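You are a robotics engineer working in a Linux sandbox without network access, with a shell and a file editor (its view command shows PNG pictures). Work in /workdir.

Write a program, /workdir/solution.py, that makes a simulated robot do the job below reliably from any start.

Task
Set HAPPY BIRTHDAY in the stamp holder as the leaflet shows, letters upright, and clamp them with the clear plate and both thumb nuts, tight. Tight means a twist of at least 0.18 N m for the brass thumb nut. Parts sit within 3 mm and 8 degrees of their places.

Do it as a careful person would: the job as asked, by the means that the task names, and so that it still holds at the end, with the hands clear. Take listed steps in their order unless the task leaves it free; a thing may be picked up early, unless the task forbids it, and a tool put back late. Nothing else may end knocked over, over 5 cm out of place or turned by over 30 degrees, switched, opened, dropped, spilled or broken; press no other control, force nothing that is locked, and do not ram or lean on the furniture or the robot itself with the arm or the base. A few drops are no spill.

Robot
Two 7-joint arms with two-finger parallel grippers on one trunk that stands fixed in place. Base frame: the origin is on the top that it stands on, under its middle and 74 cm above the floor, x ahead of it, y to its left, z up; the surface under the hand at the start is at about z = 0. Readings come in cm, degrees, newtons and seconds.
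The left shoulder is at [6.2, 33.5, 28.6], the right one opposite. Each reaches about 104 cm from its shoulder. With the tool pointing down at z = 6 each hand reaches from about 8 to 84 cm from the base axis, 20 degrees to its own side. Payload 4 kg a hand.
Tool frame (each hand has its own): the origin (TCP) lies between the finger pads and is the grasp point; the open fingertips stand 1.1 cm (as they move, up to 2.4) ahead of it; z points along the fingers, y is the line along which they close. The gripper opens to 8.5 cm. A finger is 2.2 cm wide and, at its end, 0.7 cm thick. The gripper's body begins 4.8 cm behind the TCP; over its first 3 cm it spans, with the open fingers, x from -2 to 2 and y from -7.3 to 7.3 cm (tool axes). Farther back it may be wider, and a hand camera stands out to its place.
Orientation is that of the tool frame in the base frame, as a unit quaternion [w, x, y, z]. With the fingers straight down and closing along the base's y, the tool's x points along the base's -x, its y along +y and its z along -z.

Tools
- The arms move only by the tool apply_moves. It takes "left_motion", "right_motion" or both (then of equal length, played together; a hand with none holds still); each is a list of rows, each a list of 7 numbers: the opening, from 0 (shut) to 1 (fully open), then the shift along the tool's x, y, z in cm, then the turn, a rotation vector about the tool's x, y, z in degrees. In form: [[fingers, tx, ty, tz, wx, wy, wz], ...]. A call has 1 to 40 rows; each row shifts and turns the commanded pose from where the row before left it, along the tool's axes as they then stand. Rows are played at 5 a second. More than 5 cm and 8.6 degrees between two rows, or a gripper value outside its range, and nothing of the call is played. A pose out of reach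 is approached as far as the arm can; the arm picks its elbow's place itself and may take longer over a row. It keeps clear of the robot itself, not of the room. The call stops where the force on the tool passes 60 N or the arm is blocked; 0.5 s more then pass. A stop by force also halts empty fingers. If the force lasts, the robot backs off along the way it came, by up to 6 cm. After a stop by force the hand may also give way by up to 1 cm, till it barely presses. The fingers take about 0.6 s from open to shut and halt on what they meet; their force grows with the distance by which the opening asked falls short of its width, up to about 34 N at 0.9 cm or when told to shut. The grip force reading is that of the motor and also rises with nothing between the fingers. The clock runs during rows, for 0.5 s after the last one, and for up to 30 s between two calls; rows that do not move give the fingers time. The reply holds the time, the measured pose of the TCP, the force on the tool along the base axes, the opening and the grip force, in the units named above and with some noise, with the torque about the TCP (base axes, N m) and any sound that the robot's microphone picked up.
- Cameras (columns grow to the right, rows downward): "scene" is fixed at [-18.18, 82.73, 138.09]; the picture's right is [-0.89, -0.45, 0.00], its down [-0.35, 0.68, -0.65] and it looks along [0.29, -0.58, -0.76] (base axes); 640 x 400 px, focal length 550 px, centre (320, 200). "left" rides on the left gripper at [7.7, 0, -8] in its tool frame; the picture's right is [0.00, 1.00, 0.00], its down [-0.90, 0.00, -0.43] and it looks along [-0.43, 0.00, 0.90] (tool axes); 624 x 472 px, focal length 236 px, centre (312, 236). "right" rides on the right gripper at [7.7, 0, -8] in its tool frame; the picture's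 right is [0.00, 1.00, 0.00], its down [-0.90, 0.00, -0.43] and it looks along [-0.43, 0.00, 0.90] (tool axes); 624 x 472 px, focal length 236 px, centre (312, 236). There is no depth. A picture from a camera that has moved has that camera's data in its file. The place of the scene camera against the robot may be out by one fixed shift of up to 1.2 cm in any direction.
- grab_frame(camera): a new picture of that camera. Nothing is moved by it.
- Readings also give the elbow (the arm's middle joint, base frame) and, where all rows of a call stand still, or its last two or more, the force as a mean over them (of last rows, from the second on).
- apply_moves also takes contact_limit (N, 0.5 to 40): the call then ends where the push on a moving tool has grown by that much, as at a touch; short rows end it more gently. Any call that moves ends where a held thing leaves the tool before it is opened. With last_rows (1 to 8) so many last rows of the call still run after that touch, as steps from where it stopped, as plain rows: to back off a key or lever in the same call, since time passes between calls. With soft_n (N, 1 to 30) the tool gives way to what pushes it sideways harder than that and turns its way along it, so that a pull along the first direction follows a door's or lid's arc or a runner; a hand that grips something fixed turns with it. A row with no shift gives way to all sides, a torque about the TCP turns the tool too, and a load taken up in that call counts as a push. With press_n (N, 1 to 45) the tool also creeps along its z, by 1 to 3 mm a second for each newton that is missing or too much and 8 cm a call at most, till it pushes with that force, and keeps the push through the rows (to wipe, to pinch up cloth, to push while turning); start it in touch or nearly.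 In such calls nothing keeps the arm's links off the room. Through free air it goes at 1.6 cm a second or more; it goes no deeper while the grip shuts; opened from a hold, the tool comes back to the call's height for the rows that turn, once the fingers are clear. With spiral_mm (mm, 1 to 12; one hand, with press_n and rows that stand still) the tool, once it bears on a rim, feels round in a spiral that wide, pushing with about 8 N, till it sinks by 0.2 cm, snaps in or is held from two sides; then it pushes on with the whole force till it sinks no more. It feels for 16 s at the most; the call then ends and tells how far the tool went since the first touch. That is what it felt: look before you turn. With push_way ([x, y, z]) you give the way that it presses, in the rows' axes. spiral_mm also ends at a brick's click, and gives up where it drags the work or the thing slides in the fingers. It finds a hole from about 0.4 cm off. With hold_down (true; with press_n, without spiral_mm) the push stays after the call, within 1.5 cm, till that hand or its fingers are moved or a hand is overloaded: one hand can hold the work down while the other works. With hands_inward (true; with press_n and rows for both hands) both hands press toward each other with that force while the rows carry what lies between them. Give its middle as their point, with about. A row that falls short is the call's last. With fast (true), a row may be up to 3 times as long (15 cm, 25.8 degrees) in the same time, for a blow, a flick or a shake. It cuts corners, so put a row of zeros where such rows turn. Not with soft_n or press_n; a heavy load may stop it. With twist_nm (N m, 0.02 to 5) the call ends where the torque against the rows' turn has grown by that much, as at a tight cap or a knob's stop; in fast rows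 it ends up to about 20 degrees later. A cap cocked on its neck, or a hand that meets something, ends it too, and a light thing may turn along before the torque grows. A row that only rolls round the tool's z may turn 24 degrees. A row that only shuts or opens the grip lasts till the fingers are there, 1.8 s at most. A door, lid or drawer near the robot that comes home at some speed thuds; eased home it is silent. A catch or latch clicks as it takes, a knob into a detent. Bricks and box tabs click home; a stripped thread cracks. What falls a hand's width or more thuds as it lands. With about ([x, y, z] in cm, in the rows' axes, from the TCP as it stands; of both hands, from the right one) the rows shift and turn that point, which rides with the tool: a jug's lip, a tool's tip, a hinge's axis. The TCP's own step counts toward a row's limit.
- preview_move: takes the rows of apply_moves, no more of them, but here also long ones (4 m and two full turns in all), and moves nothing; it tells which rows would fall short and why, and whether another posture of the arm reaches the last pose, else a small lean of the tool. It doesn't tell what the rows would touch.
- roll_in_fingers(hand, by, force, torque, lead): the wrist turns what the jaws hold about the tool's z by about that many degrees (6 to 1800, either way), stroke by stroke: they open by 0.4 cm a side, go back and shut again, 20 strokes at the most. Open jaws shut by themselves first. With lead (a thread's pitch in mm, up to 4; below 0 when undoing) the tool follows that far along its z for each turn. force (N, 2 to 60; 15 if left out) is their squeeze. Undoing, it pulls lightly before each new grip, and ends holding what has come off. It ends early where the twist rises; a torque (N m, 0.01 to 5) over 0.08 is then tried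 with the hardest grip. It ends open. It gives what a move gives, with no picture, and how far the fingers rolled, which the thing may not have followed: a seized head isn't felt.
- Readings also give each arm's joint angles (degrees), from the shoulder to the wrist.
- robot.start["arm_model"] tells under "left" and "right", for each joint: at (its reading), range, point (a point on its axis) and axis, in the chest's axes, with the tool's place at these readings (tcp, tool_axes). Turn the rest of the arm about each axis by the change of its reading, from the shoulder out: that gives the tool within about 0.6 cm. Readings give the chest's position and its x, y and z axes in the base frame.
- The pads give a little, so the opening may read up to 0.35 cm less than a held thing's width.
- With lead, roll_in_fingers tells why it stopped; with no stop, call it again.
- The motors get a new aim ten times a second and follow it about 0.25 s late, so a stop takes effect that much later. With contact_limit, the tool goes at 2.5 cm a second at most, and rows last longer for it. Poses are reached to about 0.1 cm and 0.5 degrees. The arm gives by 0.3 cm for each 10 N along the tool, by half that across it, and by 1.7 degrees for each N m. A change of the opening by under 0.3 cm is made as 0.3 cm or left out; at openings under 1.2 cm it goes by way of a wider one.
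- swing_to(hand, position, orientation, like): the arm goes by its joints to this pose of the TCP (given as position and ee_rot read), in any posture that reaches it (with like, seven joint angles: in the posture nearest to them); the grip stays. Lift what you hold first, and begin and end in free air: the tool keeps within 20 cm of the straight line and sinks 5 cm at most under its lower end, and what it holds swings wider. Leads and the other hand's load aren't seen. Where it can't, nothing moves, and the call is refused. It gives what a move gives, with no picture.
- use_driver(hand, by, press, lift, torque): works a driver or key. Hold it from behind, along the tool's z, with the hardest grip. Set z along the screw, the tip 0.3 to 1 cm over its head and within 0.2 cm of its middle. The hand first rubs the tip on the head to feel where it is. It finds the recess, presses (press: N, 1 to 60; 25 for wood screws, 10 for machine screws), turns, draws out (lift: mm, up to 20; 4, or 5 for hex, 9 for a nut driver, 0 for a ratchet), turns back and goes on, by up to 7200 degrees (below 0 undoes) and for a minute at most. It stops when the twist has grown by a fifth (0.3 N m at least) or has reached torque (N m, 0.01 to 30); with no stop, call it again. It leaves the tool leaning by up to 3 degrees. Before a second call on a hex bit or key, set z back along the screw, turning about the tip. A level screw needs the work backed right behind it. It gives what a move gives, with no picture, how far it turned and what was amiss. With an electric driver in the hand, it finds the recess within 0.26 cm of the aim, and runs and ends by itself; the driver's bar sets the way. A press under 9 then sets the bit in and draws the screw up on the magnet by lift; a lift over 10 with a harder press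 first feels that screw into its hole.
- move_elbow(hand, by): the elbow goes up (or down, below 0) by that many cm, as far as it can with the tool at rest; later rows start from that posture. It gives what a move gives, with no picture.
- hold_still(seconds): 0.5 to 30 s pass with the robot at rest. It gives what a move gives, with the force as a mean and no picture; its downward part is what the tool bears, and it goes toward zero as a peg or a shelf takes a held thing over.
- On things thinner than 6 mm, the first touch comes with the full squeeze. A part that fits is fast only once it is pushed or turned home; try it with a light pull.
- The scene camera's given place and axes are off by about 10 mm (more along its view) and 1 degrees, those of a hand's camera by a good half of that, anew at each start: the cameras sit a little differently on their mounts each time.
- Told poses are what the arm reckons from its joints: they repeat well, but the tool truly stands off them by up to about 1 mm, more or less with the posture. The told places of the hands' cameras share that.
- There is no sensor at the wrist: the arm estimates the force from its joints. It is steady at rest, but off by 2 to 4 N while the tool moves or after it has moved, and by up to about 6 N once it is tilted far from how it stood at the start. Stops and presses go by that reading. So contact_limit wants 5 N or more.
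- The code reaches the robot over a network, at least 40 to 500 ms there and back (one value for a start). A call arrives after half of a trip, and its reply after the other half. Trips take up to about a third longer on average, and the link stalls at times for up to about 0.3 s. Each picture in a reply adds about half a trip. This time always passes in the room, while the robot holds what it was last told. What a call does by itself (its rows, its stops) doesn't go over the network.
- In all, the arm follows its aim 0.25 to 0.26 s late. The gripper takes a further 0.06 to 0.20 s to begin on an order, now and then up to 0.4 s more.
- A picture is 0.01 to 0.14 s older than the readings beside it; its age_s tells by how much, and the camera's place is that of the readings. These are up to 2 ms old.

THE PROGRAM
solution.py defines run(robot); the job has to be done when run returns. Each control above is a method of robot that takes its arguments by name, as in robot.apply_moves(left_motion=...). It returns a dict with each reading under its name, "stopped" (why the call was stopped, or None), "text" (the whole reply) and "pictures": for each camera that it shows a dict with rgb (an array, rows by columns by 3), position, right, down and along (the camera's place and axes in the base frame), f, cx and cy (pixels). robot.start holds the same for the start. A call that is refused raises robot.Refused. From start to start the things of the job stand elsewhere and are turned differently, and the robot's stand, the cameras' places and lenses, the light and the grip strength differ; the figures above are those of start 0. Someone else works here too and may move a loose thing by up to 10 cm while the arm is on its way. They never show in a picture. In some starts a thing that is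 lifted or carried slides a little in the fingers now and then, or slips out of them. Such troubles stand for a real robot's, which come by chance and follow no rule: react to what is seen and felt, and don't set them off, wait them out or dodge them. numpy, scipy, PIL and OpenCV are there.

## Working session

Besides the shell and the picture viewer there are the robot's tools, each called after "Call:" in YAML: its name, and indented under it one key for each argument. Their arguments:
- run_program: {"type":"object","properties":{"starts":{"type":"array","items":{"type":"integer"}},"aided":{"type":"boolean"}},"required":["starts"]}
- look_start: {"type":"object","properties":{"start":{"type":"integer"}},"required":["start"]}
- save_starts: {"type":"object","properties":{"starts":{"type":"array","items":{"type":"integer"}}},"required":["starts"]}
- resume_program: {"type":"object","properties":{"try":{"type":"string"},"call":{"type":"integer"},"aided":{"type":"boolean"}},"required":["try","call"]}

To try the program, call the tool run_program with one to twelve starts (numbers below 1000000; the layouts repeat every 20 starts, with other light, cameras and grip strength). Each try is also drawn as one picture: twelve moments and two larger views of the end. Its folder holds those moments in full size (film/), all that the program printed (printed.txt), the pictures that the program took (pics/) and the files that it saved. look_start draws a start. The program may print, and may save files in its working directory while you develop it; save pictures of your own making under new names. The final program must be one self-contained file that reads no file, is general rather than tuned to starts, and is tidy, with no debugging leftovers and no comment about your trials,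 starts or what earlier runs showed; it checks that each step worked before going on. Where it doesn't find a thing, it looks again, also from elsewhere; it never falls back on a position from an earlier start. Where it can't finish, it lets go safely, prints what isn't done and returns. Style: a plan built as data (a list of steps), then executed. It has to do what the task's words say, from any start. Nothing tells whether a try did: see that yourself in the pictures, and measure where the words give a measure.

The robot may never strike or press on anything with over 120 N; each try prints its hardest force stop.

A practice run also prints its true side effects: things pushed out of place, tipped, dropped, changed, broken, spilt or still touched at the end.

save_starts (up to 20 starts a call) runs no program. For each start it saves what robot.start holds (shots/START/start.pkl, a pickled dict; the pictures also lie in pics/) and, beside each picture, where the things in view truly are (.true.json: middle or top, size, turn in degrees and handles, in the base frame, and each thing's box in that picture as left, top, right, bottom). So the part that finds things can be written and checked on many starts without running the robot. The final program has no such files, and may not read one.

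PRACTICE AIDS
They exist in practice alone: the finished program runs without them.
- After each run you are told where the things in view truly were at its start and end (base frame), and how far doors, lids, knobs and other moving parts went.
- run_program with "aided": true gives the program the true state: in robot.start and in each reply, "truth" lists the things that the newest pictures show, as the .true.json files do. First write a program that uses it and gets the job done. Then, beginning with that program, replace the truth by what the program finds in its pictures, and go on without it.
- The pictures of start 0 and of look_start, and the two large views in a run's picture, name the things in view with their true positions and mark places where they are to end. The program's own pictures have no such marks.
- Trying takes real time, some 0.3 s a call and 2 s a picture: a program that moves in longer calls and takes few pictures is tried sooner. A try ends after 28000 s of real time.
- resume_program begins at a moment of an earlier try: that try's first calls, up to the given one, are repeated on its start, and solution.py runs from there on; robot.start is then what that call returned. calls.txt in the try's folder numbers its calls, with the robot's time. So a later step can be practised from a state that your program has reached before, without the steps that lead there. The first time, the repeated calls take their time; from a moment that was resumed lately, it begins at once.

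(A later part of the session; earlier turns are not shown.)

```bash
cd /workdir && ls && diff -r src src_bak_1420
```

```text
build.sh
cal004.npy
cal1.py
cl.py
data
dev.sh
dev_collect.py
dev_drop.py
dev_nodrop.py
dev_proxy.py
dev_twist.py
dl.py
ed.py
explore_base.py
glyphs.pkl
lg.sh
lib0.py
meas.py
mkdata.py
mont.py
pics
rl.py
runs
shots
solution.py
solution_v1.txt
solution_v2.txt
src
src_bak_0600
src_bak_1420
start0
t_7001.py
t_bench.py
t_cal.py
t_cal2.py
t_cal3.py
t_cal4.py
t_cf.py
t_col.py
t_col2.py
t_cov.py
t_cov2.py
t_dbg.py
t_dist.py
t_fall.py
t_fall2.py
t_fitglyph.py
t_fn.py
t_fn2.py
t_fn3.py
t_fn4.py
t_fn5.py
t_glyph.py
t_hi.py
t_hn.py
t_hold.py
t_hv.py
t_ik.py
t_ik2.py
t_lab.py
t_leaf.py
t_lost.py
t_ly.py
t_map.py
t_mask.py
t_mg.py
t_ns.py
t_nut.py
t_nut2.py
t_parts.py
t_pf.py
t_pl.py
t_pl2.py
t_plan.py
t_ps.py
t_side.py
t_slip.py
t_sp.py
t_st.py
t_tr.py
t_tw.py
t_x.py
unused.py
vt.py
wall.py
diff -r src/f_plan.py src_bak_1420/f_plan.py
187,209d186
<     def shove(self, thing):
<         """The hand and the two poses between which its shut fingertips push a thing toward the open, or None."""
<         bench, options = self.bench, []
<         boxes, outline = bench.obstacles(thing), np.concatenate(thing.hulls()) - thing.middle
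<         walls = [box for box in boxes if box.top > thing.middle[2] - 0.3]
<         for heading, length in itertools.product(range(0, 360, 15), (1.5, 3.5)):
<             ahead = turn("z", heading)[:, 0]
<             track = thing.middle + np.outer(np.linspace(0, length, 8), ahead)
<             clear = np.min([box.distance(track) for box in walls], 0)
<             drop = min(bench.floor(track[0], slots=False), bench.board) - bench.floor(track[-1] + 2 * ahead, slots=False)
<             if clear.min() < min(clear[0] - 0.1, 1.5) or drop > 0.1:
<                 continue
<             for hand, twist, rise in itertools.product(HANDS, range(0, 360, 90), (-0.4, 0.1, 0.5)):
<                 behind = (outline @ -ahead).max() + (1.2 if twist % 180 else 1.55)
<                 start = Aim(thing.middle - behind * ahead + (fingertip(0.0) + rise) * UP, heading + twist)
<                 start = self.arms.aim_for(hand, start.frame)
<                 cost = self.effort(hand, start) + 0.3 * rise - min(clear[-1], 3.0) - 0.1 * length
<                 options += [(cost, hand, start, start.shifted((length + 0.45) * ahead))] * bool(cost < np.inf)
<         for _, hand, start, end in sorted(options, key=lambda option: option[0]):
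<             if all(room(aim, 0.0, boxes) >= LEAST_ROOM for aim in (start, *steps_along([start, end], 1.0, 10.0))):
<                 return hand, start, end
<         return None
< 
diff -r src/g_job.py src_bak_1420/g_job.py
245,252d244
<     def nudge(self, thing, hand, start, end):
<         """Push a thing gently along with the shut fingertips, and look how it lies then."""
<         self.planner.shunned.append((hand, start))
<         self.travel(hand, self.hover(start), gap=0.0)
<         self.arms.move(hand, start, end, stride=0.5, contact_limit=7)
<         self.arms.go(hand, self.hover(self.arms.aim[hand]), stride=1.5)
<         self.inspect(thing.middle + end.p - start.p)
< 
254,255c246
<         """When no grasp will do: move the nearest of the job's pegs and nuts away, or else
<         push a thing that can't topple toward the open. Then report the trouble."""
---
>         """When no grasp will do: move the nearest of the job's pegs and nuts away, and report the trouble."""
262d252
<         shove = self.planner.shove(thing) if way is None and thing.name in (NUT, *FALLEN) else None
266,267d255
<         elif shove is not None:
<             self.nudge(thing, *shove)
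```

Call:
resume_program:
  try: "029_start6077"
  call: 526
  aided: true

```text
start 6077: the program ran to its end; ended at 926 s after 1 calls; force stops 0; side effects: none; picture: runs/030_start6077/film.png
truly, at the start (base frame, cm): letter h peg middle [43.0, 13.1, 3.5], turned 29.0 degrees; letter a peg middle [37.8, -45.1, 3.5], turned 53.0 degrees; letter p peg middle [38.2, -6.4, 3.5], turned 111.0 degrees; letter p peg middle [52.7, -35.9, 3.5], turned -46.0 degrees; letter y peg middle [30.9, 31.0, 3.5], turned -176.0 degrees; letter b peg middle [49.1, -14.9, 3.5], turned 139.0 degrees; letter i peg middle [34.2, 28.2, 3.5], turned 169.0 degrees; letter r peg middle [48.7, -19.9, 3.5], turned 81.0 degrees; letter t peg middle [50.7, -5.1, 3.5], turned 168.0 degrees; letter h peg middle [47.5, -39.6, 3.5], turned -86.0 degrees; letter d peg middle [47.7, 21.9, 3.5], turned 73.0 degrees; letter a peg middle [51.6, 14.2, 3.5], turned -90.0 degrees; letter y peg middle [44.8, -26.3, 3.5], turned -4.0 degrees; clamp plate middle [43.5, -7.0, 4.0], turned -90.0 degrees; brass thumb nut middle [45.7, 8.2, 2.4], turned 93.0 degrees; brass thumb nut middle [50.0, 0.7, 2.4], turned -113.0 degrees
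truly, at the end (base frame, cm): letter h peg middle [30.1, -8.0, 3.6], turned -90.0 degrees; letter a peg middle [30.1, -12.1, 3.6], turned -90.0 degrees; letter p peg middle [34.0, -7.1, 3.6], turned -90.0 degrees; letter p peg middle [34.0, -9.1, 3.6], turned -90.0 degrees; letter y peg middle [30.1, -14.1, 3.6], turned -90.0 degrees; letter b peg middle [30.1, 0.0, 3.6], turned -90.0 degrees; letter i peg middle [30.1, -2.0, 3.6], turned 90.0 degrees; letter r peg middle [30.1, -4.0, 3.6], turned -90.0 degrees; letter t peg middle [30.1, -6.0, 3.6], turned -90.0 degrees; letter h peg middle [34.0, -3.0, 3.6], turned -90.0 degrees; letter d peg middle [30.1, -10.1, 3.6], turned -90.0 degrees; letter a peg middle [34.0, -5.0, 3.6], turned -90.0 degrees; letter y peg middle [34.0, -11.1, 3.6], turned -90.0 degrees; clamp plate middle [32.2, -7.1, 7.3], turned -90.0 degrees; brass thumb nut middle [32.0, 2.8, 7.7], turned 94.0 degrees; brass thumb nut middle [35.2, -24.4, 2.7], turned 117.0 degrees
elf.bench.placed: self.start_nut(stud)
                                      ~~~~~~~~~~~~~~^^^^^^
  File "solution.py", line 2068, in start_nut
    bottom, nuts = STUD_HEIGHT - NUT_SLIP, self.find(NUT)
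                                           ~~~~~~~~~^^^^^
  File "solution.py", line 1726, in find
    self.stand_up(self.bench.named(kind)[-1])
    ~~~~~~~~~~~~~^^^^^^^^^^^^^^^^^^^^^^^^^^^^
  File "solution.py", line 1893, in stand_up
    self.inspect(thing.middle)
    ~~~~~~~~~~~~^^^^^^^^^^^^^^
  File "solution.py", line 1740, in inspect
    view = self.look_from(hand, Aim(place + forth * ahead + aside * left, yaw).at_height(12.0))
  File "solution.py", line 1665, in look_from
    self.travel(hand, aim, gap=FULL_GAP)
    ~~~~~~~~~~~^^^^^^^^^^^^^^^^^^^^^^^^^
  File "solution.py", line 1641, in travel
    self.arms.go(hand, *path, goal, gap=gap, **({} if self.load else BRISK))
    ~~~~~~~~~~~~^^^^^^^^^^^^^^^^^^^^^^^^^^^^^^^^^^^^^^^^^^^^^^^^^^^^^^^^^^^^
  File "solution.py", line 1350, in go
    if not self.move(hand, *path, **options):
           ~~~~~~~~~^^^^^^^^^^^^^^^^^^^^^^^^
  File "solution.py", line 1342, in move
    reply = self.robot.apply_moves(**self.motion(hand, aims[:count]), **options)
  File "solution.py", line 2301, in call
    if not _drops: _rng.seed(str(s.start['left_position']) + str(s.start['pictures']['scene']['position']) + SEED); _drops[0] = 0
                                                                 ~~~~~~~~~~~~~~~~~~~^^^^^^^^^
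KeyError: 'scene'
```

```bash
cd /workdir && cat dev.sh build.sh && cat dev_nodrop.py && cat dev_proxy.py
```

```text
#!/bin/bash
# ./dev.sh [stop title prefix] [run dir] [call]   build with the logging wrapper
cd /workdir; cat src/*.py dev_proxy.py > solution.py
[ -n "$1" ] && echo "STOP_AT = '$1'" >> solution.py
[ -n "$2" ] && python3 - >> solution.py <<PY
import pickle,base64
print("STATE = %r" % base64.b64encode(pickle.load(open("runs/$2/meta.pkl","rb"))["states"][$3]).decode())
PY
python3 -c "import solution"
#!/bin/bash
cd /workdir; cat src/*.py $@ > solution.py; python3 -c "import solution"


# ---- dev: make drops on purpose
import random
_rng = random.Random()
_drops = {}
P_DROP = {PLATE: (0, 1), NUT: (0, 2)}
_getattr = Proxy.__getattr__
def _scene(s):
    s.n += 1
    return s.r.grab_frame(camera='scene')['truth']
def _ga(s, name):
    f = _getattr(s, name)
    if name != 'apply_moves': return f
    def call(**k):
        fr, chain = sys._getframe(1), []
        while fr: chain.append(fr.f_code.co_name); fr = fr.f_back
        way = s.job.load if s.job else None
        if not _drops: _rng.seed(str(s.start['left_position']) + str(s.start['pictures']['scene']['position']) + SEED); _drops[0] = 0
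        if way is None or 'travel' not in chain or way.hand + '_motion' not in k or 'recover' in chain: return f(**k)
        nm = way.thing.name; rows = [list(r) for r in k[way.hand + '_motion']]
        key = nm if nm in P_DROP else len(s.job.bench.placed)
        p, most = P_DROP.get(nm, (P_PEG, 1))
        if len(rows) < 3 or _drops.get(key, 0) >= most or _rng.random() > p: return f(**k)
        _drops[key] = _drops.get(key, 0) + 1
        at = _rng.randrange(0, len(rows) - 1)
        rows = rows[:at + 2]
        for r in rows[at:]: r[0] = (way.width + 1.2) / FULL_GAP
        r = f(**{way.hand + '_motion': rows + [[rows[-1][0], 0, 0, 0, 0, 0, 0]]})
        r = f(**{way.hand + '_motion': [[0.0, 0, 0, 0, 0, 0, 0]]})
        H = s.job.bench.holder; here = np.array(r[way.hand + '_position'])
        known = [t.boxes[0].frame.p for t in s.job.bench.things if t.name != PLATE]
        T = [t for t in _scene(s) if ('plate' in t['name'] if nm == PLATE else ('nut' if nm == NUT else 'peg') in t['name'] and min(np.linalg.norm(np.array(t['centre']) - q) for q in known) > 0.6)]
        txt = '%d DROP %s at %s -> %s' % (s.n, nm, H.into(here).round().astype(int).tolist(), [(t['name'].split()[1], (H.into(t['centre']) + [0, 0, 3.2]).round(1).tolist(), t['tilt']) for t in T])
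        print(txt); s.say(txt)
        return dict(r, stopped='dev drop')
    return call
Proxy.__getattr__ = _ga
def _only_start(self, stud):
    if stud not in self.bench.placed: self.start_nut(stud)
    self.leave_nut(self.reach_nut(stud)[0], stud)
PLAN = [replace(st, action=_only_start) if st.title.startswith('run the') else st for st in PLAN if 'tighten' not in st.title]
_att = attempt
def attempt(robot, title, action, *arguments):
    try:
        action(*arguments)
    except (Trouble, robot.Refused) as trouble:
        if 'dev drop' not in str(trouble): print(f"{title}: {str(trouble)[:90]}")
        robot.say('!!', title, trouble)
        if 'is in sight' in str(trouble): raise RuntimeError('lost')
        return False
    return True
SEED, P_PEG = 'd', 0.0
_take = Job.take
def _slid_take(self, way):
    if way.thing.name != PLATE or 'slid' in _drops: return _take(self, way)
    s = _drops['slid'] = _rng.uniform(0.6, 1.5); print('SLIDE %.2f' % s)
    _take(self, replace(way, held=way.held.shifted(s * UP), pick=way.pick.raised(s)))
    self.load = replace(self.load, held=self.load.held.shifted(-s * UP), pick=way.pick)


# ================= development wrapper
import time, pickle, io, sys, base64, traceback, re, copyreg
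STATE = None
STOP_AT = None
def _rebuild(name):
    return object.__new__(globals()[name])
class _P(pickle.Pickler):
    def persistent_id(self, o):
        if isinstance(o, Proxy): return 'robot'
        if isinstance(o, type) and globals().get(o.__name__) is o and o.__module__ == Frame.__module__: return 'class ' + o.__name__
        if o is CAMERA_MOUNT: return 'mount'
    def reducer_override(self, o):
        if not isinstance(o, type) and type(o).__module__ == Frame.__module__ and hasattr(o, '__dict__') and not callable(o):
            return (copyreg._reconstructor, (type(o), object, None), dict(vars(o))) if not isinstance(o, Slot) else (Slot, (o.letter, o.x, o.y))
        return NotImplemented
def dumps(o):
    b = io.BytesIO(); _P(b).dump(o); return b.getvalue()
def loads(b, robot=None):
    class U(pickle.Unpickler):
        def persistent_load(self, k):
            return robot if k == 'robot' else CAMERA_MOUNT if k == 'mount' else globals()[k.split()[1]]
    return U(io.BytesIO(b)).load()
class Proxy:
    def __init__(s, robot):
        s.r, s.start, s.Refused, s.n, s.log, s.meta, s.job = robot, robot.start, robot.Refused, 0, open('log.txt', 'w'), [], None
        s.states = {}
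    def say(s, *a):
        print(*a, file=s.log); s.log.flush()
    def __getattr__(s, name):
        f = getattr(s.r, name)
        def call(**k):
            fr, chain = sys._getframe(1), []
            while fr and fr.f_code.co_name not in ('attempt', 'run'):
                chain.append(fr.f_code.co_name); fr = fr.f_back
            who = '<'.join(c for c in chain if c not in ('move', 'go', 'call', '<genexpr>', '<listcomp>'))
            hand = k.get('hand') or k.get('camera') or ('left' if 'left_motion' in k else 'right')
            opts = ' '.join('%s=%s' % (a, len(b) if a.endswith('motion') else np.round(b, 2).tolist() if isinstance(b, (list, float)) else b) for a, b in k.items() if a not in ('hand', 'camera'))
            s.n += 1
            try: r = f(**k)
            except s.Refused as e:
                s.say(s.n, name, who, opts, 'REFUSED', e); raise
            if name == 'grab_frame':
                j = s.job
                s.meta.append(dict(n=s.n, hand=hand, who=who, gap=j.arms.gap(hand), truth=r.get('truth'), state=dumps((j.arms.mount[hand], j.load, j.bench, j.holder))))
                s.say(s.n, 'PIC', hand, who, len(s.meta))
            elif name == 'preview_move':
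                if 'fall short' in r['text']: s.say(s.n, 'preview', hand, who, r['text'][:300])
            else:
                w, x, y, z = r[hand + '_ee_rot']; a = Aim.of(Frame(np.array(r[hand + '_position']), Rotation.from_quat([x, y, z, w]).as_matrix()), 0)
                extra = ' | '.join(l for l in r['text'].split('\n') if not re.match(r'(t|left.*|right.*|chest .*|truth.*|head pan.*|stops so far):', l) and l.strip())
                s.say(s.n, 't%.1f' % r['t'], name.replace('apply_moves', 'mv'), who, opts.replace('_motion', ''), '->', np.round(a.p, 2).tolist(), 'y%.1f l%.1f r%.1f' % (a.yaw, a.lean, a.roll), 'g%.2f' % r[hand + '_finger_gap'],
                      'F', np.round(r[hand + '_ft_force'], 1).tolist(), 'M%.2f' % r[hand + '_moment'][2], extra[:400], 'J', *np.round(r[hand + '_joint angles']).astype(int).tolist())
                if r.get('truth') is not None: s.truth = r['truth']
            return r
        return call
_attempt, _Job = attempt, Job
def run(robot):
    p = Proxy(robot); t0 = time.process_time(); first = 0
    if STATE:
        first, p.n, job = loads(base64.b64decode(STATE), p)
        job.__dict__.setdefault('turns', {STUD_Y: 0.0, -STUD_Y: 0.0})
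        if 'left_position' in robot.start: job.arms.reply = robot.start
    else:
        job = Job(p)
    p.job = job
    try:
        for number, step in enumerate(PLAN):
            if number < first: continue
            if STOP_AT and step.title.startswith(STOP_AT): print('dev stop'); return
            for k in range(step.tries):
                job.arms.reply = {a: b for a, b in job.arms.reply.items() if a != 'pictures'}
                p.states[p.n] = dumps((number, p.n, job)); p.say('==', step.title, 'try', k, 'after call', p.n, 'cpu %.0f' % (time.process_time() - t0))
                if attempt(p, '[%d] ' % p.n + step.title, step.action, job, *step.arguments): break
                p.say('-- trouble')
                if not any(attempt(p, 'getting clear', job.recover) for _ in range(3)): attempt(p, 'letting go', job.let_go)
            else:
                print('Not done:', step.title); return
        print('done, t=%.0f cpu=%.0f' % (job.arms.reply['t'], time.process_time() - t0))
    except Exception:
        print('lost' if 'lost' in traceback.format_exc()[-8:] else traceback.format_exc()[-1500:])
    finally:
        p.log.close(); pickle.dump(dict(meta=p.meta, states=p.states), open('meta.pkl', 'wb'))
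```

```bash
cd /workdir && sed -i "s/ + str(s.start\['pictures'\]\['scene'\]\['position'\])//" solution.py && grep -n "_rng.seed" solution.py && python3 -c "import solution" && awk 'length>120{print FILENAME": "FNR": "length}' src/*.py
```

```text
2301:        if not _drops: _rng.seed(str(s.start['left_position']) + SEED); _drops[0] = 0
src/f_plan.py: 196: 121
```

Call:
resume_program:
  try: "029_start6077"
  call: 526
  aided: true

```text
start 6077: the program ran to its end; ended at 1160 s after 139 calls; force stops 0; side effects: none; picture: runs/031_start6077/film.png
truly, at the start (base frame, cm): letter h peg middle [43.0, 13.1, 3.5], turned 29.0 degrees; letter a peg middle [37.8, -45.1, 3.5], turned 53.0 degrees; letter p peg middle [38.2, -6.4, 3.5], turned 111.0 degrees; letter p peg middle [52.7, -35.9, 3.5], turned -46.0 degrees; letter y peg middle [30.9, 31.0, 3.5], turned -176.0 degrees; letter b peg middle [49.1, -14.9, 3.5], turned 139.0 degrees; letter i peg middle [34.2, 28.2, 3.5], turned 169.0 degrees; letter r peg middle [48.7, -19.9, 3.5], turned 81.0 degrees; letter t peg middle [50.7, -5.1, 3.5], turned 168.0 degrees; letter h peg middle [47.5, -39.6, 3.5], turned -86.0 degrees; letter d peg middle [47.7, 21.9, 3.5], turned 73.0 degrees; letter a peg middle [51.6, 14.2, 3.5], turned -90.0 degrees; letter y peg middle [44.8, -26.3, 3.5], turned -4.0 degrees; clamp plate middle [43.5, -7.0, 4.0], turned -90.0 degrees; brass thumb nut middle [45.7, 8.2, 2.4], turned 93.0 degrees; brass thumb nut middle [50.0, 0.7, 2.4], turned -113.0 degrees
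truly, at the end (base frame, cm): letter h peg middle [30.1, -8.0, 3.6], turned -90.0 degrees; letter a peg middle [30.1, -12.1, 3.6], turned -90.0 degrees; letter y peg middle [30.1, -14.1, 3.6], turned -90.0 degrees; letter b peg middle [30.1, 0.0, 3.6], turned -90.0 degrees; letter i peg middle [30.1, -2.0, 3.6], turned 90.0 degrees; letter r peg middle [30.1, -4.0, 3.6], turned -89.0 degrees; letter t peg middle [30.1, -6.1, 3.6], turned -89.0 degrees; letter h peg middle [34.0, -3.0, 3.6], turned -90.0 degrees; letter d peg middle [30.1, -10.1, 3.6], turned -90.0 degrees; clamp plate middle [32.2, -7.2, 7.3], turned -90.0 degrees; brass thumb nut middle [32.0, 2.8, 7.7], turned 94.0 degrees; brass thumb nut middle [32.0, -16.8, 7.7], turned 160.0 degrees; letter n peg middle [32.5, -37.8, 3.7], turned -90.0 degrees; letter k peg middle [39.5, -28.6, 3.7], turned -90.0 degrees; letter e peg middle [32.5, 19.2, 3.7], turned -90.0 degrees; letter stamp leaflet middle [66.6, -3.0, 13.3], turned -90.0 degrees
[526] run the right nut down onto the plate: there was no room to grasp the fallen nut
[547] run the right nut down onto the plate: there was no room to grasp the fallen nut
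[570] run the right nut down onto the plate: the right hand did not get where it was sent: stopped in row 3 (right hand): the held thin
done, t=1160 cpu=20
```

```bash
cd /workdir && cut -c1-230 runs/031_start6077/log.txt | head -70
```

```text
== run the right nut down onto the plate try 0 after call 526 cpu 0
528 t927.2 mv travel<look_from<inspect<stand_up<find<start_nut<_only_start right=2 fast=True -> [35.3, -24.5, 12.02] y-63.5 l0.1 r0.1 g8.46 F [0.8, -0.3, 0.0] M0.02  J 40 18 30 129 -16 36 -62
529 PIC right look<look<look_from<inspect<stand_up<find<start_nut<_only_start 1
531 t931.5 mv travel<look_from<inspect<stand_up<find<start_nut<_only_start right=12 fast=True -> [35.28, -24.48, 11.95] y16.9 l0.3 r-0.2 g8.46 F [0.9, -0.9, -0.6] M0.07  J 26 17 12 128 -6 35 7
532 PIC right look<look<look_from<inspect<stand_up<find<start_nut<_only_start 2
534 t936.0 mv travel<look_from<inspect<stand_up<find<start_nut<_only_start right=12 fast=True -> [35.26, -24.52, 11.99] y96.6 l0.2 r0.0 g8.46 F [-0.3, -0.9, 0.7] M0.12  J 13 17 -4 128 2 35 78
535 PIC right look<look<look_from<inspect<stand_up<find<start_nut<_only_start 3
536 t940.3 mv travel<nudge<make_room<stand_up<find<start_nut<_only_start right=7 fast=True -> [35.33, -27.36, 8.07] y90.0 l0.2 r-0.2 g0.00 F [0.4, 0.1, 0.0] M0.10  J 10 23 -2 132 2 25 77
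537 t944.2 mv nudge<make_room<stand_up<find<start_nut<_only_start right=15 contact_limit=7 -> [35.33, -23.4, 4.67] y90.2 l-0.2 r-0.0 g0.00 F [1.3, -1.4, 0.7] M-0.10  J 17 29 -1 132 1 19 71
538 t945.6 mv nudge<make_room<stand_up<find<start_nut<_only_start right=3 -> [35.3, -23.42, 8.06] y90.0 l-0.3 r0.0 g0.00 F [0.4, -0.6, -1.1] M-0.15  J 16 24 -2 130 1 26 71
540 t948.2 mv travel<look_from<inspect<nudge<make_room<stand_up<find<start_nut<_only_start right=7 fast=True -> [35.27, -20.55, 12.0] y103.5 l0.2 r0.0 g8.50 F [0.0, -0.7, 0.1] M0.06  J 20 19 -4 126 2 36 78
541 PIC right look<look<look_from<inspect<nudge<make_room<stand_up<find<start_nut<_only_start 4
543 t952.6 mv travel<look_from<inspect<nudge<make_room<stand_up<find<start_nut<_only_start right=12 fast=True -> [35.32, -20.53, 12.01] y23.3 l-0.0 r0.2 g8.50 F [0.9, -0.4, 0.6] M0.11  J 34 19 14 126 -8 36 9
544 PIC right look<look<look_from<inspect<nudge<make_room<stand_up<find<start_nut<_only_start 5
546 t956.9 mv travel<look_from<inspect<nudge<make_room<stand_up<find<start_nut<_only_start right=12 fast=True -> [35.28, -20.59, 11.94] y-56.5 l0.0 r0.0 g8.50 F [0.6, -0.5, 0.3] M0.03  J 47 20 30 126 -16 37 -61
547 PIC right look<look<look_from<inspect<nudge<make_room<stand_up<find<start_nut<_only_start 6
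!! [526] run the right nut down onto the plate there was no room to grasp the fallen nut
-- trouble
== run the right nut down onto the plate try 1 after call 547 cpu 4
549 t961.0 mv travel<look_from<inspect<stand_up<find<start_nut<_only_start right=6 fast=True -> [35.88, -21.38, 12.0] y-58.2 l-0.1 r-0.1 g8.50 F [0.4, -1.8, -0.4] M0.11  J 45 20 31 126 -17 38 -61
550 PIC right look<look<look_from<inspect<stand_up<find<start_nut<_only_start 7
552 t965.3 mv travel<look_from<inspect<stand_up<find<start_nut<_only_start right=12 fast=True -> [35.83, -21.4, 11.94] y21.6 l0.1 r-0.3 g8.50 F [-0.6, -0.9, -0.6] M0.01  J 32 19 13 126 -6 36 8
553 PIC right look<look<look_from<inspect<stand_up<find<start_nut<_only_start 8
555 t969.7 mv travel<look_from<inspect<stand_up<find<start_nut<_only_start right=12 fast=True -> [35.79, -21.37, 12.02] y101.8 l0.0 r-0.2 g8.50 F [-0.1, 0.0, 0.3] M0.12  J 18 19 -4 125 2 36 78
556 PIC right look<look<look_from<inspect<stand_up<find<start_nut<_only_start 9
557 t974.3 mv park<travel<nudge<make_room<stand_up<find<start_nut<_only_start right=8 fast=True -> [49.41, -44.97, 16.12] y70.0 l-0.1 r-0.1 g8.50 F [0.5, -0.4, 1.0] M0.07  J -9 28 10 99 -6 54 91
558 t977.5 mv travel<nudge<make_room<stand_up<find<start_nut<_only_start left=12 fast=True -> [34.02, -22.47, 9.17] y-60.0 l-0.1 r-0.1 g0.00 F [0.5, 0.9, 0.4] M-0.22  J 57 54 -13 62 11 65 -10
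559 t980.8 mv nudge<make_room<stand_up<find<start_nut<_only_start left=15 contact_limit=7 -> [35.4, -21.74, 5.91] y-60.0 l-0.1 r-0.1 g0.00 F [-0.7, 0.5, 2.9] M-0.09 stopped in row 12 (left hand): the force on the tool changed by a
560 t982.3 mv nudge<make_room<stand_up<find<start_nut<_only_start left=3 -> [35.44, -21.64, 9.25] y-60.0 l-0.1 r-0.1 g0.00 F [0.8, 0.8, -1.4] M-0.13  J 56 54 -13 62 11 65 -8
561 t985.7 mv park<look_from<inspect<nudge<make_room<stand_up<find<start_nut<_only_start left=12 fast=True -> [48.8, 31.11, 16.16] y-70.0 l0.0 r-0.2 g0.00 F [0.3, -0.1, 0.3] M-0.35  J -10 27 -17 102 10 52 59
563 t988.4 mv travel<look_from<inspect<nudge<make_room<stand_up<find<start_nut<_only_start right=7 fast=True -> [39.21, -19.4, 11.94] y102.7 l0.0 r0.0 g8.50 F [-0.7, 0.3, -1.1] M0.11  J 20 23 -2 118 1 39 79
564 PIC right look<look<look_from<inspect<nudge<make_room<stand_up<find<start_nut<_only_start 10
566 t992.6 mv travel<look_from<inspect<nudge<make_room<stand_up<find<start_nut<_only_start right=12 fast=True -> [39.2, -19.4, 11.95] y22.7 l-0.0 r0.2 g8.50 F [-1.0, -0.3, 0.3] M0.06  J 33 23 15 119 -9 39 10
567 PIC right look<look<look_from<inspect<nudge<make_room<stand_up<find<start_nut<_only_start 11
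569 t996.9 mv travel<look_from<inspect<nudge<make_room<stand_up<find<start_nut<_only_start right=12 fast=True -> [39.22, -19.4, 11.97] y-57.5 l0.1 r0.1 g8.50 F [0.5, 0.2, 0.3] M0.19  J 48 25 35 120 -21 42 -57
570 PIC right look<look<look_from<inspect<nudge<make_room<stand_up<find<start_nut<_only_start 12
!! [547] run the right nut down onto the plate there was no room to grasp the fallen nut
-- trouble
== run the right nut down onto the plate try 2 after call 570 cpu 8
572 t1001.0 mv travel<look_from<inspect<stand_up<find<start_nut<_only_start right=6 fast=True -> [36.11, -21.42, 12.0] y-58.3 l-0.0 r-0.3 g8.50 F [0.1, 0.0, -0.1] M0.09  J 50 22 38 126 -21 39 -56
573 PIC right look<look<look_from<inspect<stand_up<find<start_nut<_only_start 13
575 t1005.3 mv travel<look_from<inspect<stand_up<find<start_nut<_only_start right=12 fast=True -> [36.14, -21.38, 11.98] y21.1 l0.1 r-0.3 g8.50 F [1.0, -0.2, -0.1] M0.07  J 35 19 17 125 -9 36 10
576 PIC right look<look<look_from<inspect<stand_up<find<start_nut<_only_start 14
578 t1009.7 mv travel<look_from<inspect<stand_up<find<start_nut<_only_start right=12 fast=True -> [36.19, -21.37, 11.99] y101.7 l0.1 r-0.1 g8.50 F [-0.2, -0.7, 0.9] M0.06  J 21 19 0 125 0 36 80
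579 PIC right look<look<look_from<inspect<stand_up<find<start_nut<_only_start 15
581 t1017.3 mv travel<take<stand_up<find<start_nut<_only_start right=20 fast=True -> [36.13, -21.38, 7.87] y-59.5 l0.0 r0.0 g2.26 F [1.3, 0.2, 0.6] M0.13  J 45 27 32 128 -28 31 -52
582 PIC right look<look<take<stand_up<find<start_nut<_only_start 16
583 t1020.3 mv take<stand_up<find<start_nut<_only_start right=5 contact_limit=9 -> [36.25, -21.32, 4.46] y-59.5 l0.1 r0.1 g2.26 F [1.8, 1.1, 2.5] M0.07  J 40 32 25 130 -33 24 -46
584 t1022.0 mv grip<take<stand_up<find<start_nut<_only_start right=1 -> [36.14, -21.38, 4.43] y-59.5 l0.1 r0.1 g1.72 F [1.2, -0.3, 0.1] M0.00  J 40 32 25 130 -33 24 -46
585 t1023.7 mv take<stand_up<find<start_nut<_only_start right=2 contact_limit=20 -> [36.14, -21.44, 6.4] y-59.5 l0.1 r0.1 g1.72 F [0.2, 0.2, -0.6] M-0.08  J 42 29 29 129 -30 28 -49
586 t1027.6 mv travel<bring<put_down<stand_up<find<start_nut<_only_start right=15 -> [46.13, -20.9, 7.39] y0.3 l-0.1 r-0.1 g1.72 F [0.9, -0.2, -0.4] M0.08  J 30 34 18 111 -17 38 0
587 PIC right look<bring<put_down<stand_up<find<start_nut<_only_start 17
588 t1031.3 mv lower<put_down<stand_up<find<start_nut<_only_start right=8 contact_limit=7 -> [46.15, -20.88, 4.46] y0.3 l-0.1 r-0.1 g1.68 F [-0.9, -0.3, 1.2] M0.07 stopped in row 8 (right hand): the force on the tool changed by as
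589 t1032.6 mv grip<release<put_down<stand_up<find<start_nut<_only_start right=1 -> [46.17, -20.87, 4.45] y0.3 l-0.1 r-0.1 g2.38 F [-0.2, -0.3, 0.5] M0.09  J 28 38 17 112 -18 33 1
590 t1034.3 mv release<put_down<stand_up<find<start_nut<_only_start right=4 -> [46.15, -20.85, 7.81] y0.3 l-0.1 r-0.1 g2.38 F [0.4, -0.2, -0.3] M-0.09  J 30 34 18 110 -16 38 -1
592 t1037.7 mv travel<look_from<inspect<stand_up<find<start_nut<_only_start right=11 fast=True -> [46.2, -20.98, 11.96] y-62.8 l0.2 r-0.3 g8.46 F [0.4, -0.6, -0.1] M0.10  J 42 32 37 108 -25 49 -55
593 PIC right look<look<look_from<inspect<stand_up<find<start_nut<_only_start 18
595 t1041.9 mv travel<look_from<inspect<stand_up<find<start_nut<_only_start right=12 fast=True -> [46.22, -20.95, 11.97] y17.2 l0.1 r-0.1 g8.46 F [0.6, -0.9, 0.1] M0.10  J 27 29 15 108 -10 45 10
596 PIC right look<look<look_from<inspect<stand_up<find<start_nut<_only_start 19
598 t1046.0 mv travel<look_from<inspect<stand_up<find<start_nut<_only_start right=12 fast=True -> [46.21, -20.99, 11.97] y97.3 l0.0 r-0.2 g8.46 F [0.2, -0.8, -1.1] M0.19  J 13 29 -5 108 4 44 77
599 PIC right look<look<look_from<inspect<stand_up<find<start_nut<_only_start 20
601 t1050.1 move_elbow raise_elbow<travel<take<stand_up<find<start_nut<_only_start by=15 -> [46.22, -20.99, 12.0] y97.3 l0.0 r-0.2 g8.46 F [0.1, -0.9, -1.1] M0.19  J 13 29 -5 108 4 44 77
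602 t1055.7 mv travel<take<stand_up<find<start_nut<_only_start right=23 fast=True -> [45.75, -19.28, 14.57] y-88.0 l-47.6 r0.1 g4.06 F [0.5, 1.5, -0.5] M-0.21  J 70 56 50 88 3 74 -117
603 t1058.3 move_elbow raise_elbow<travel<take<stand_up<find<start_nut<_only_start by=15 -> [45.73, -19.32, 14.59] y-88.1 l-47.6 r-0.1 g4.06 F [1.4, 0.5, -0.1] M-0.40  J 45 47 3 87 33 82 -145
604 t1060.0 mv travel<take<stand_up<find<start_nut<_only_start right=4 fast=True -> [46.1, -19.36, 7.32] y-88.2 l-60.2 r-0.0 g4.06 F [1.9, 1.0, -0.6] M-0.41  J 49 63 6 80 35 86 -151
605 PIC right look<look<take<stand_up<find<start_nut<_only_start 21
606 t1063.0 mv take<stand_up<find<start_nut<_only_start right=5 contact_limit=9 -> [46.1, -19.35, 3.89] y-88.2 l-60.2 r-0.0 g4.06 F [0.7, 0.3, -0.1] M-0.22  J 48 66 5 79 36 84 -153
607 t1064.2 mv grip<take<stand_up<find<start_nut<_only_start right=1 -> [46.11, -19.37, 3.87] y-87.9 l-60.0 r-0.0 g2.61 F [0.3, 0.5, 0.5] M-0.31  J 48 66 5 79 36 84 -153
608 t1065.8 mv take<stand_up<find<start_nut<_only_start right=2 contact_limit=20 -> [46.1, -19.45, 6.31] y-88.1 l-60.4 r0.1 g0.00 F [-0.3, 0.1, 6.5] M-0.56  J 49 64 5 80 36 85 -152
609 t1067.1 mv travel<bring<put_down<stand_up<find<start_nut<_only_start right=19 -> [46.17, -19.44, 13.42] y-87.8 l-59.8 r-0.1 g0.00 F [1.7, 0.7, -0.9] M-0.51 stopped in row 3 (right hand): the held thing left the tool; the comma
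```

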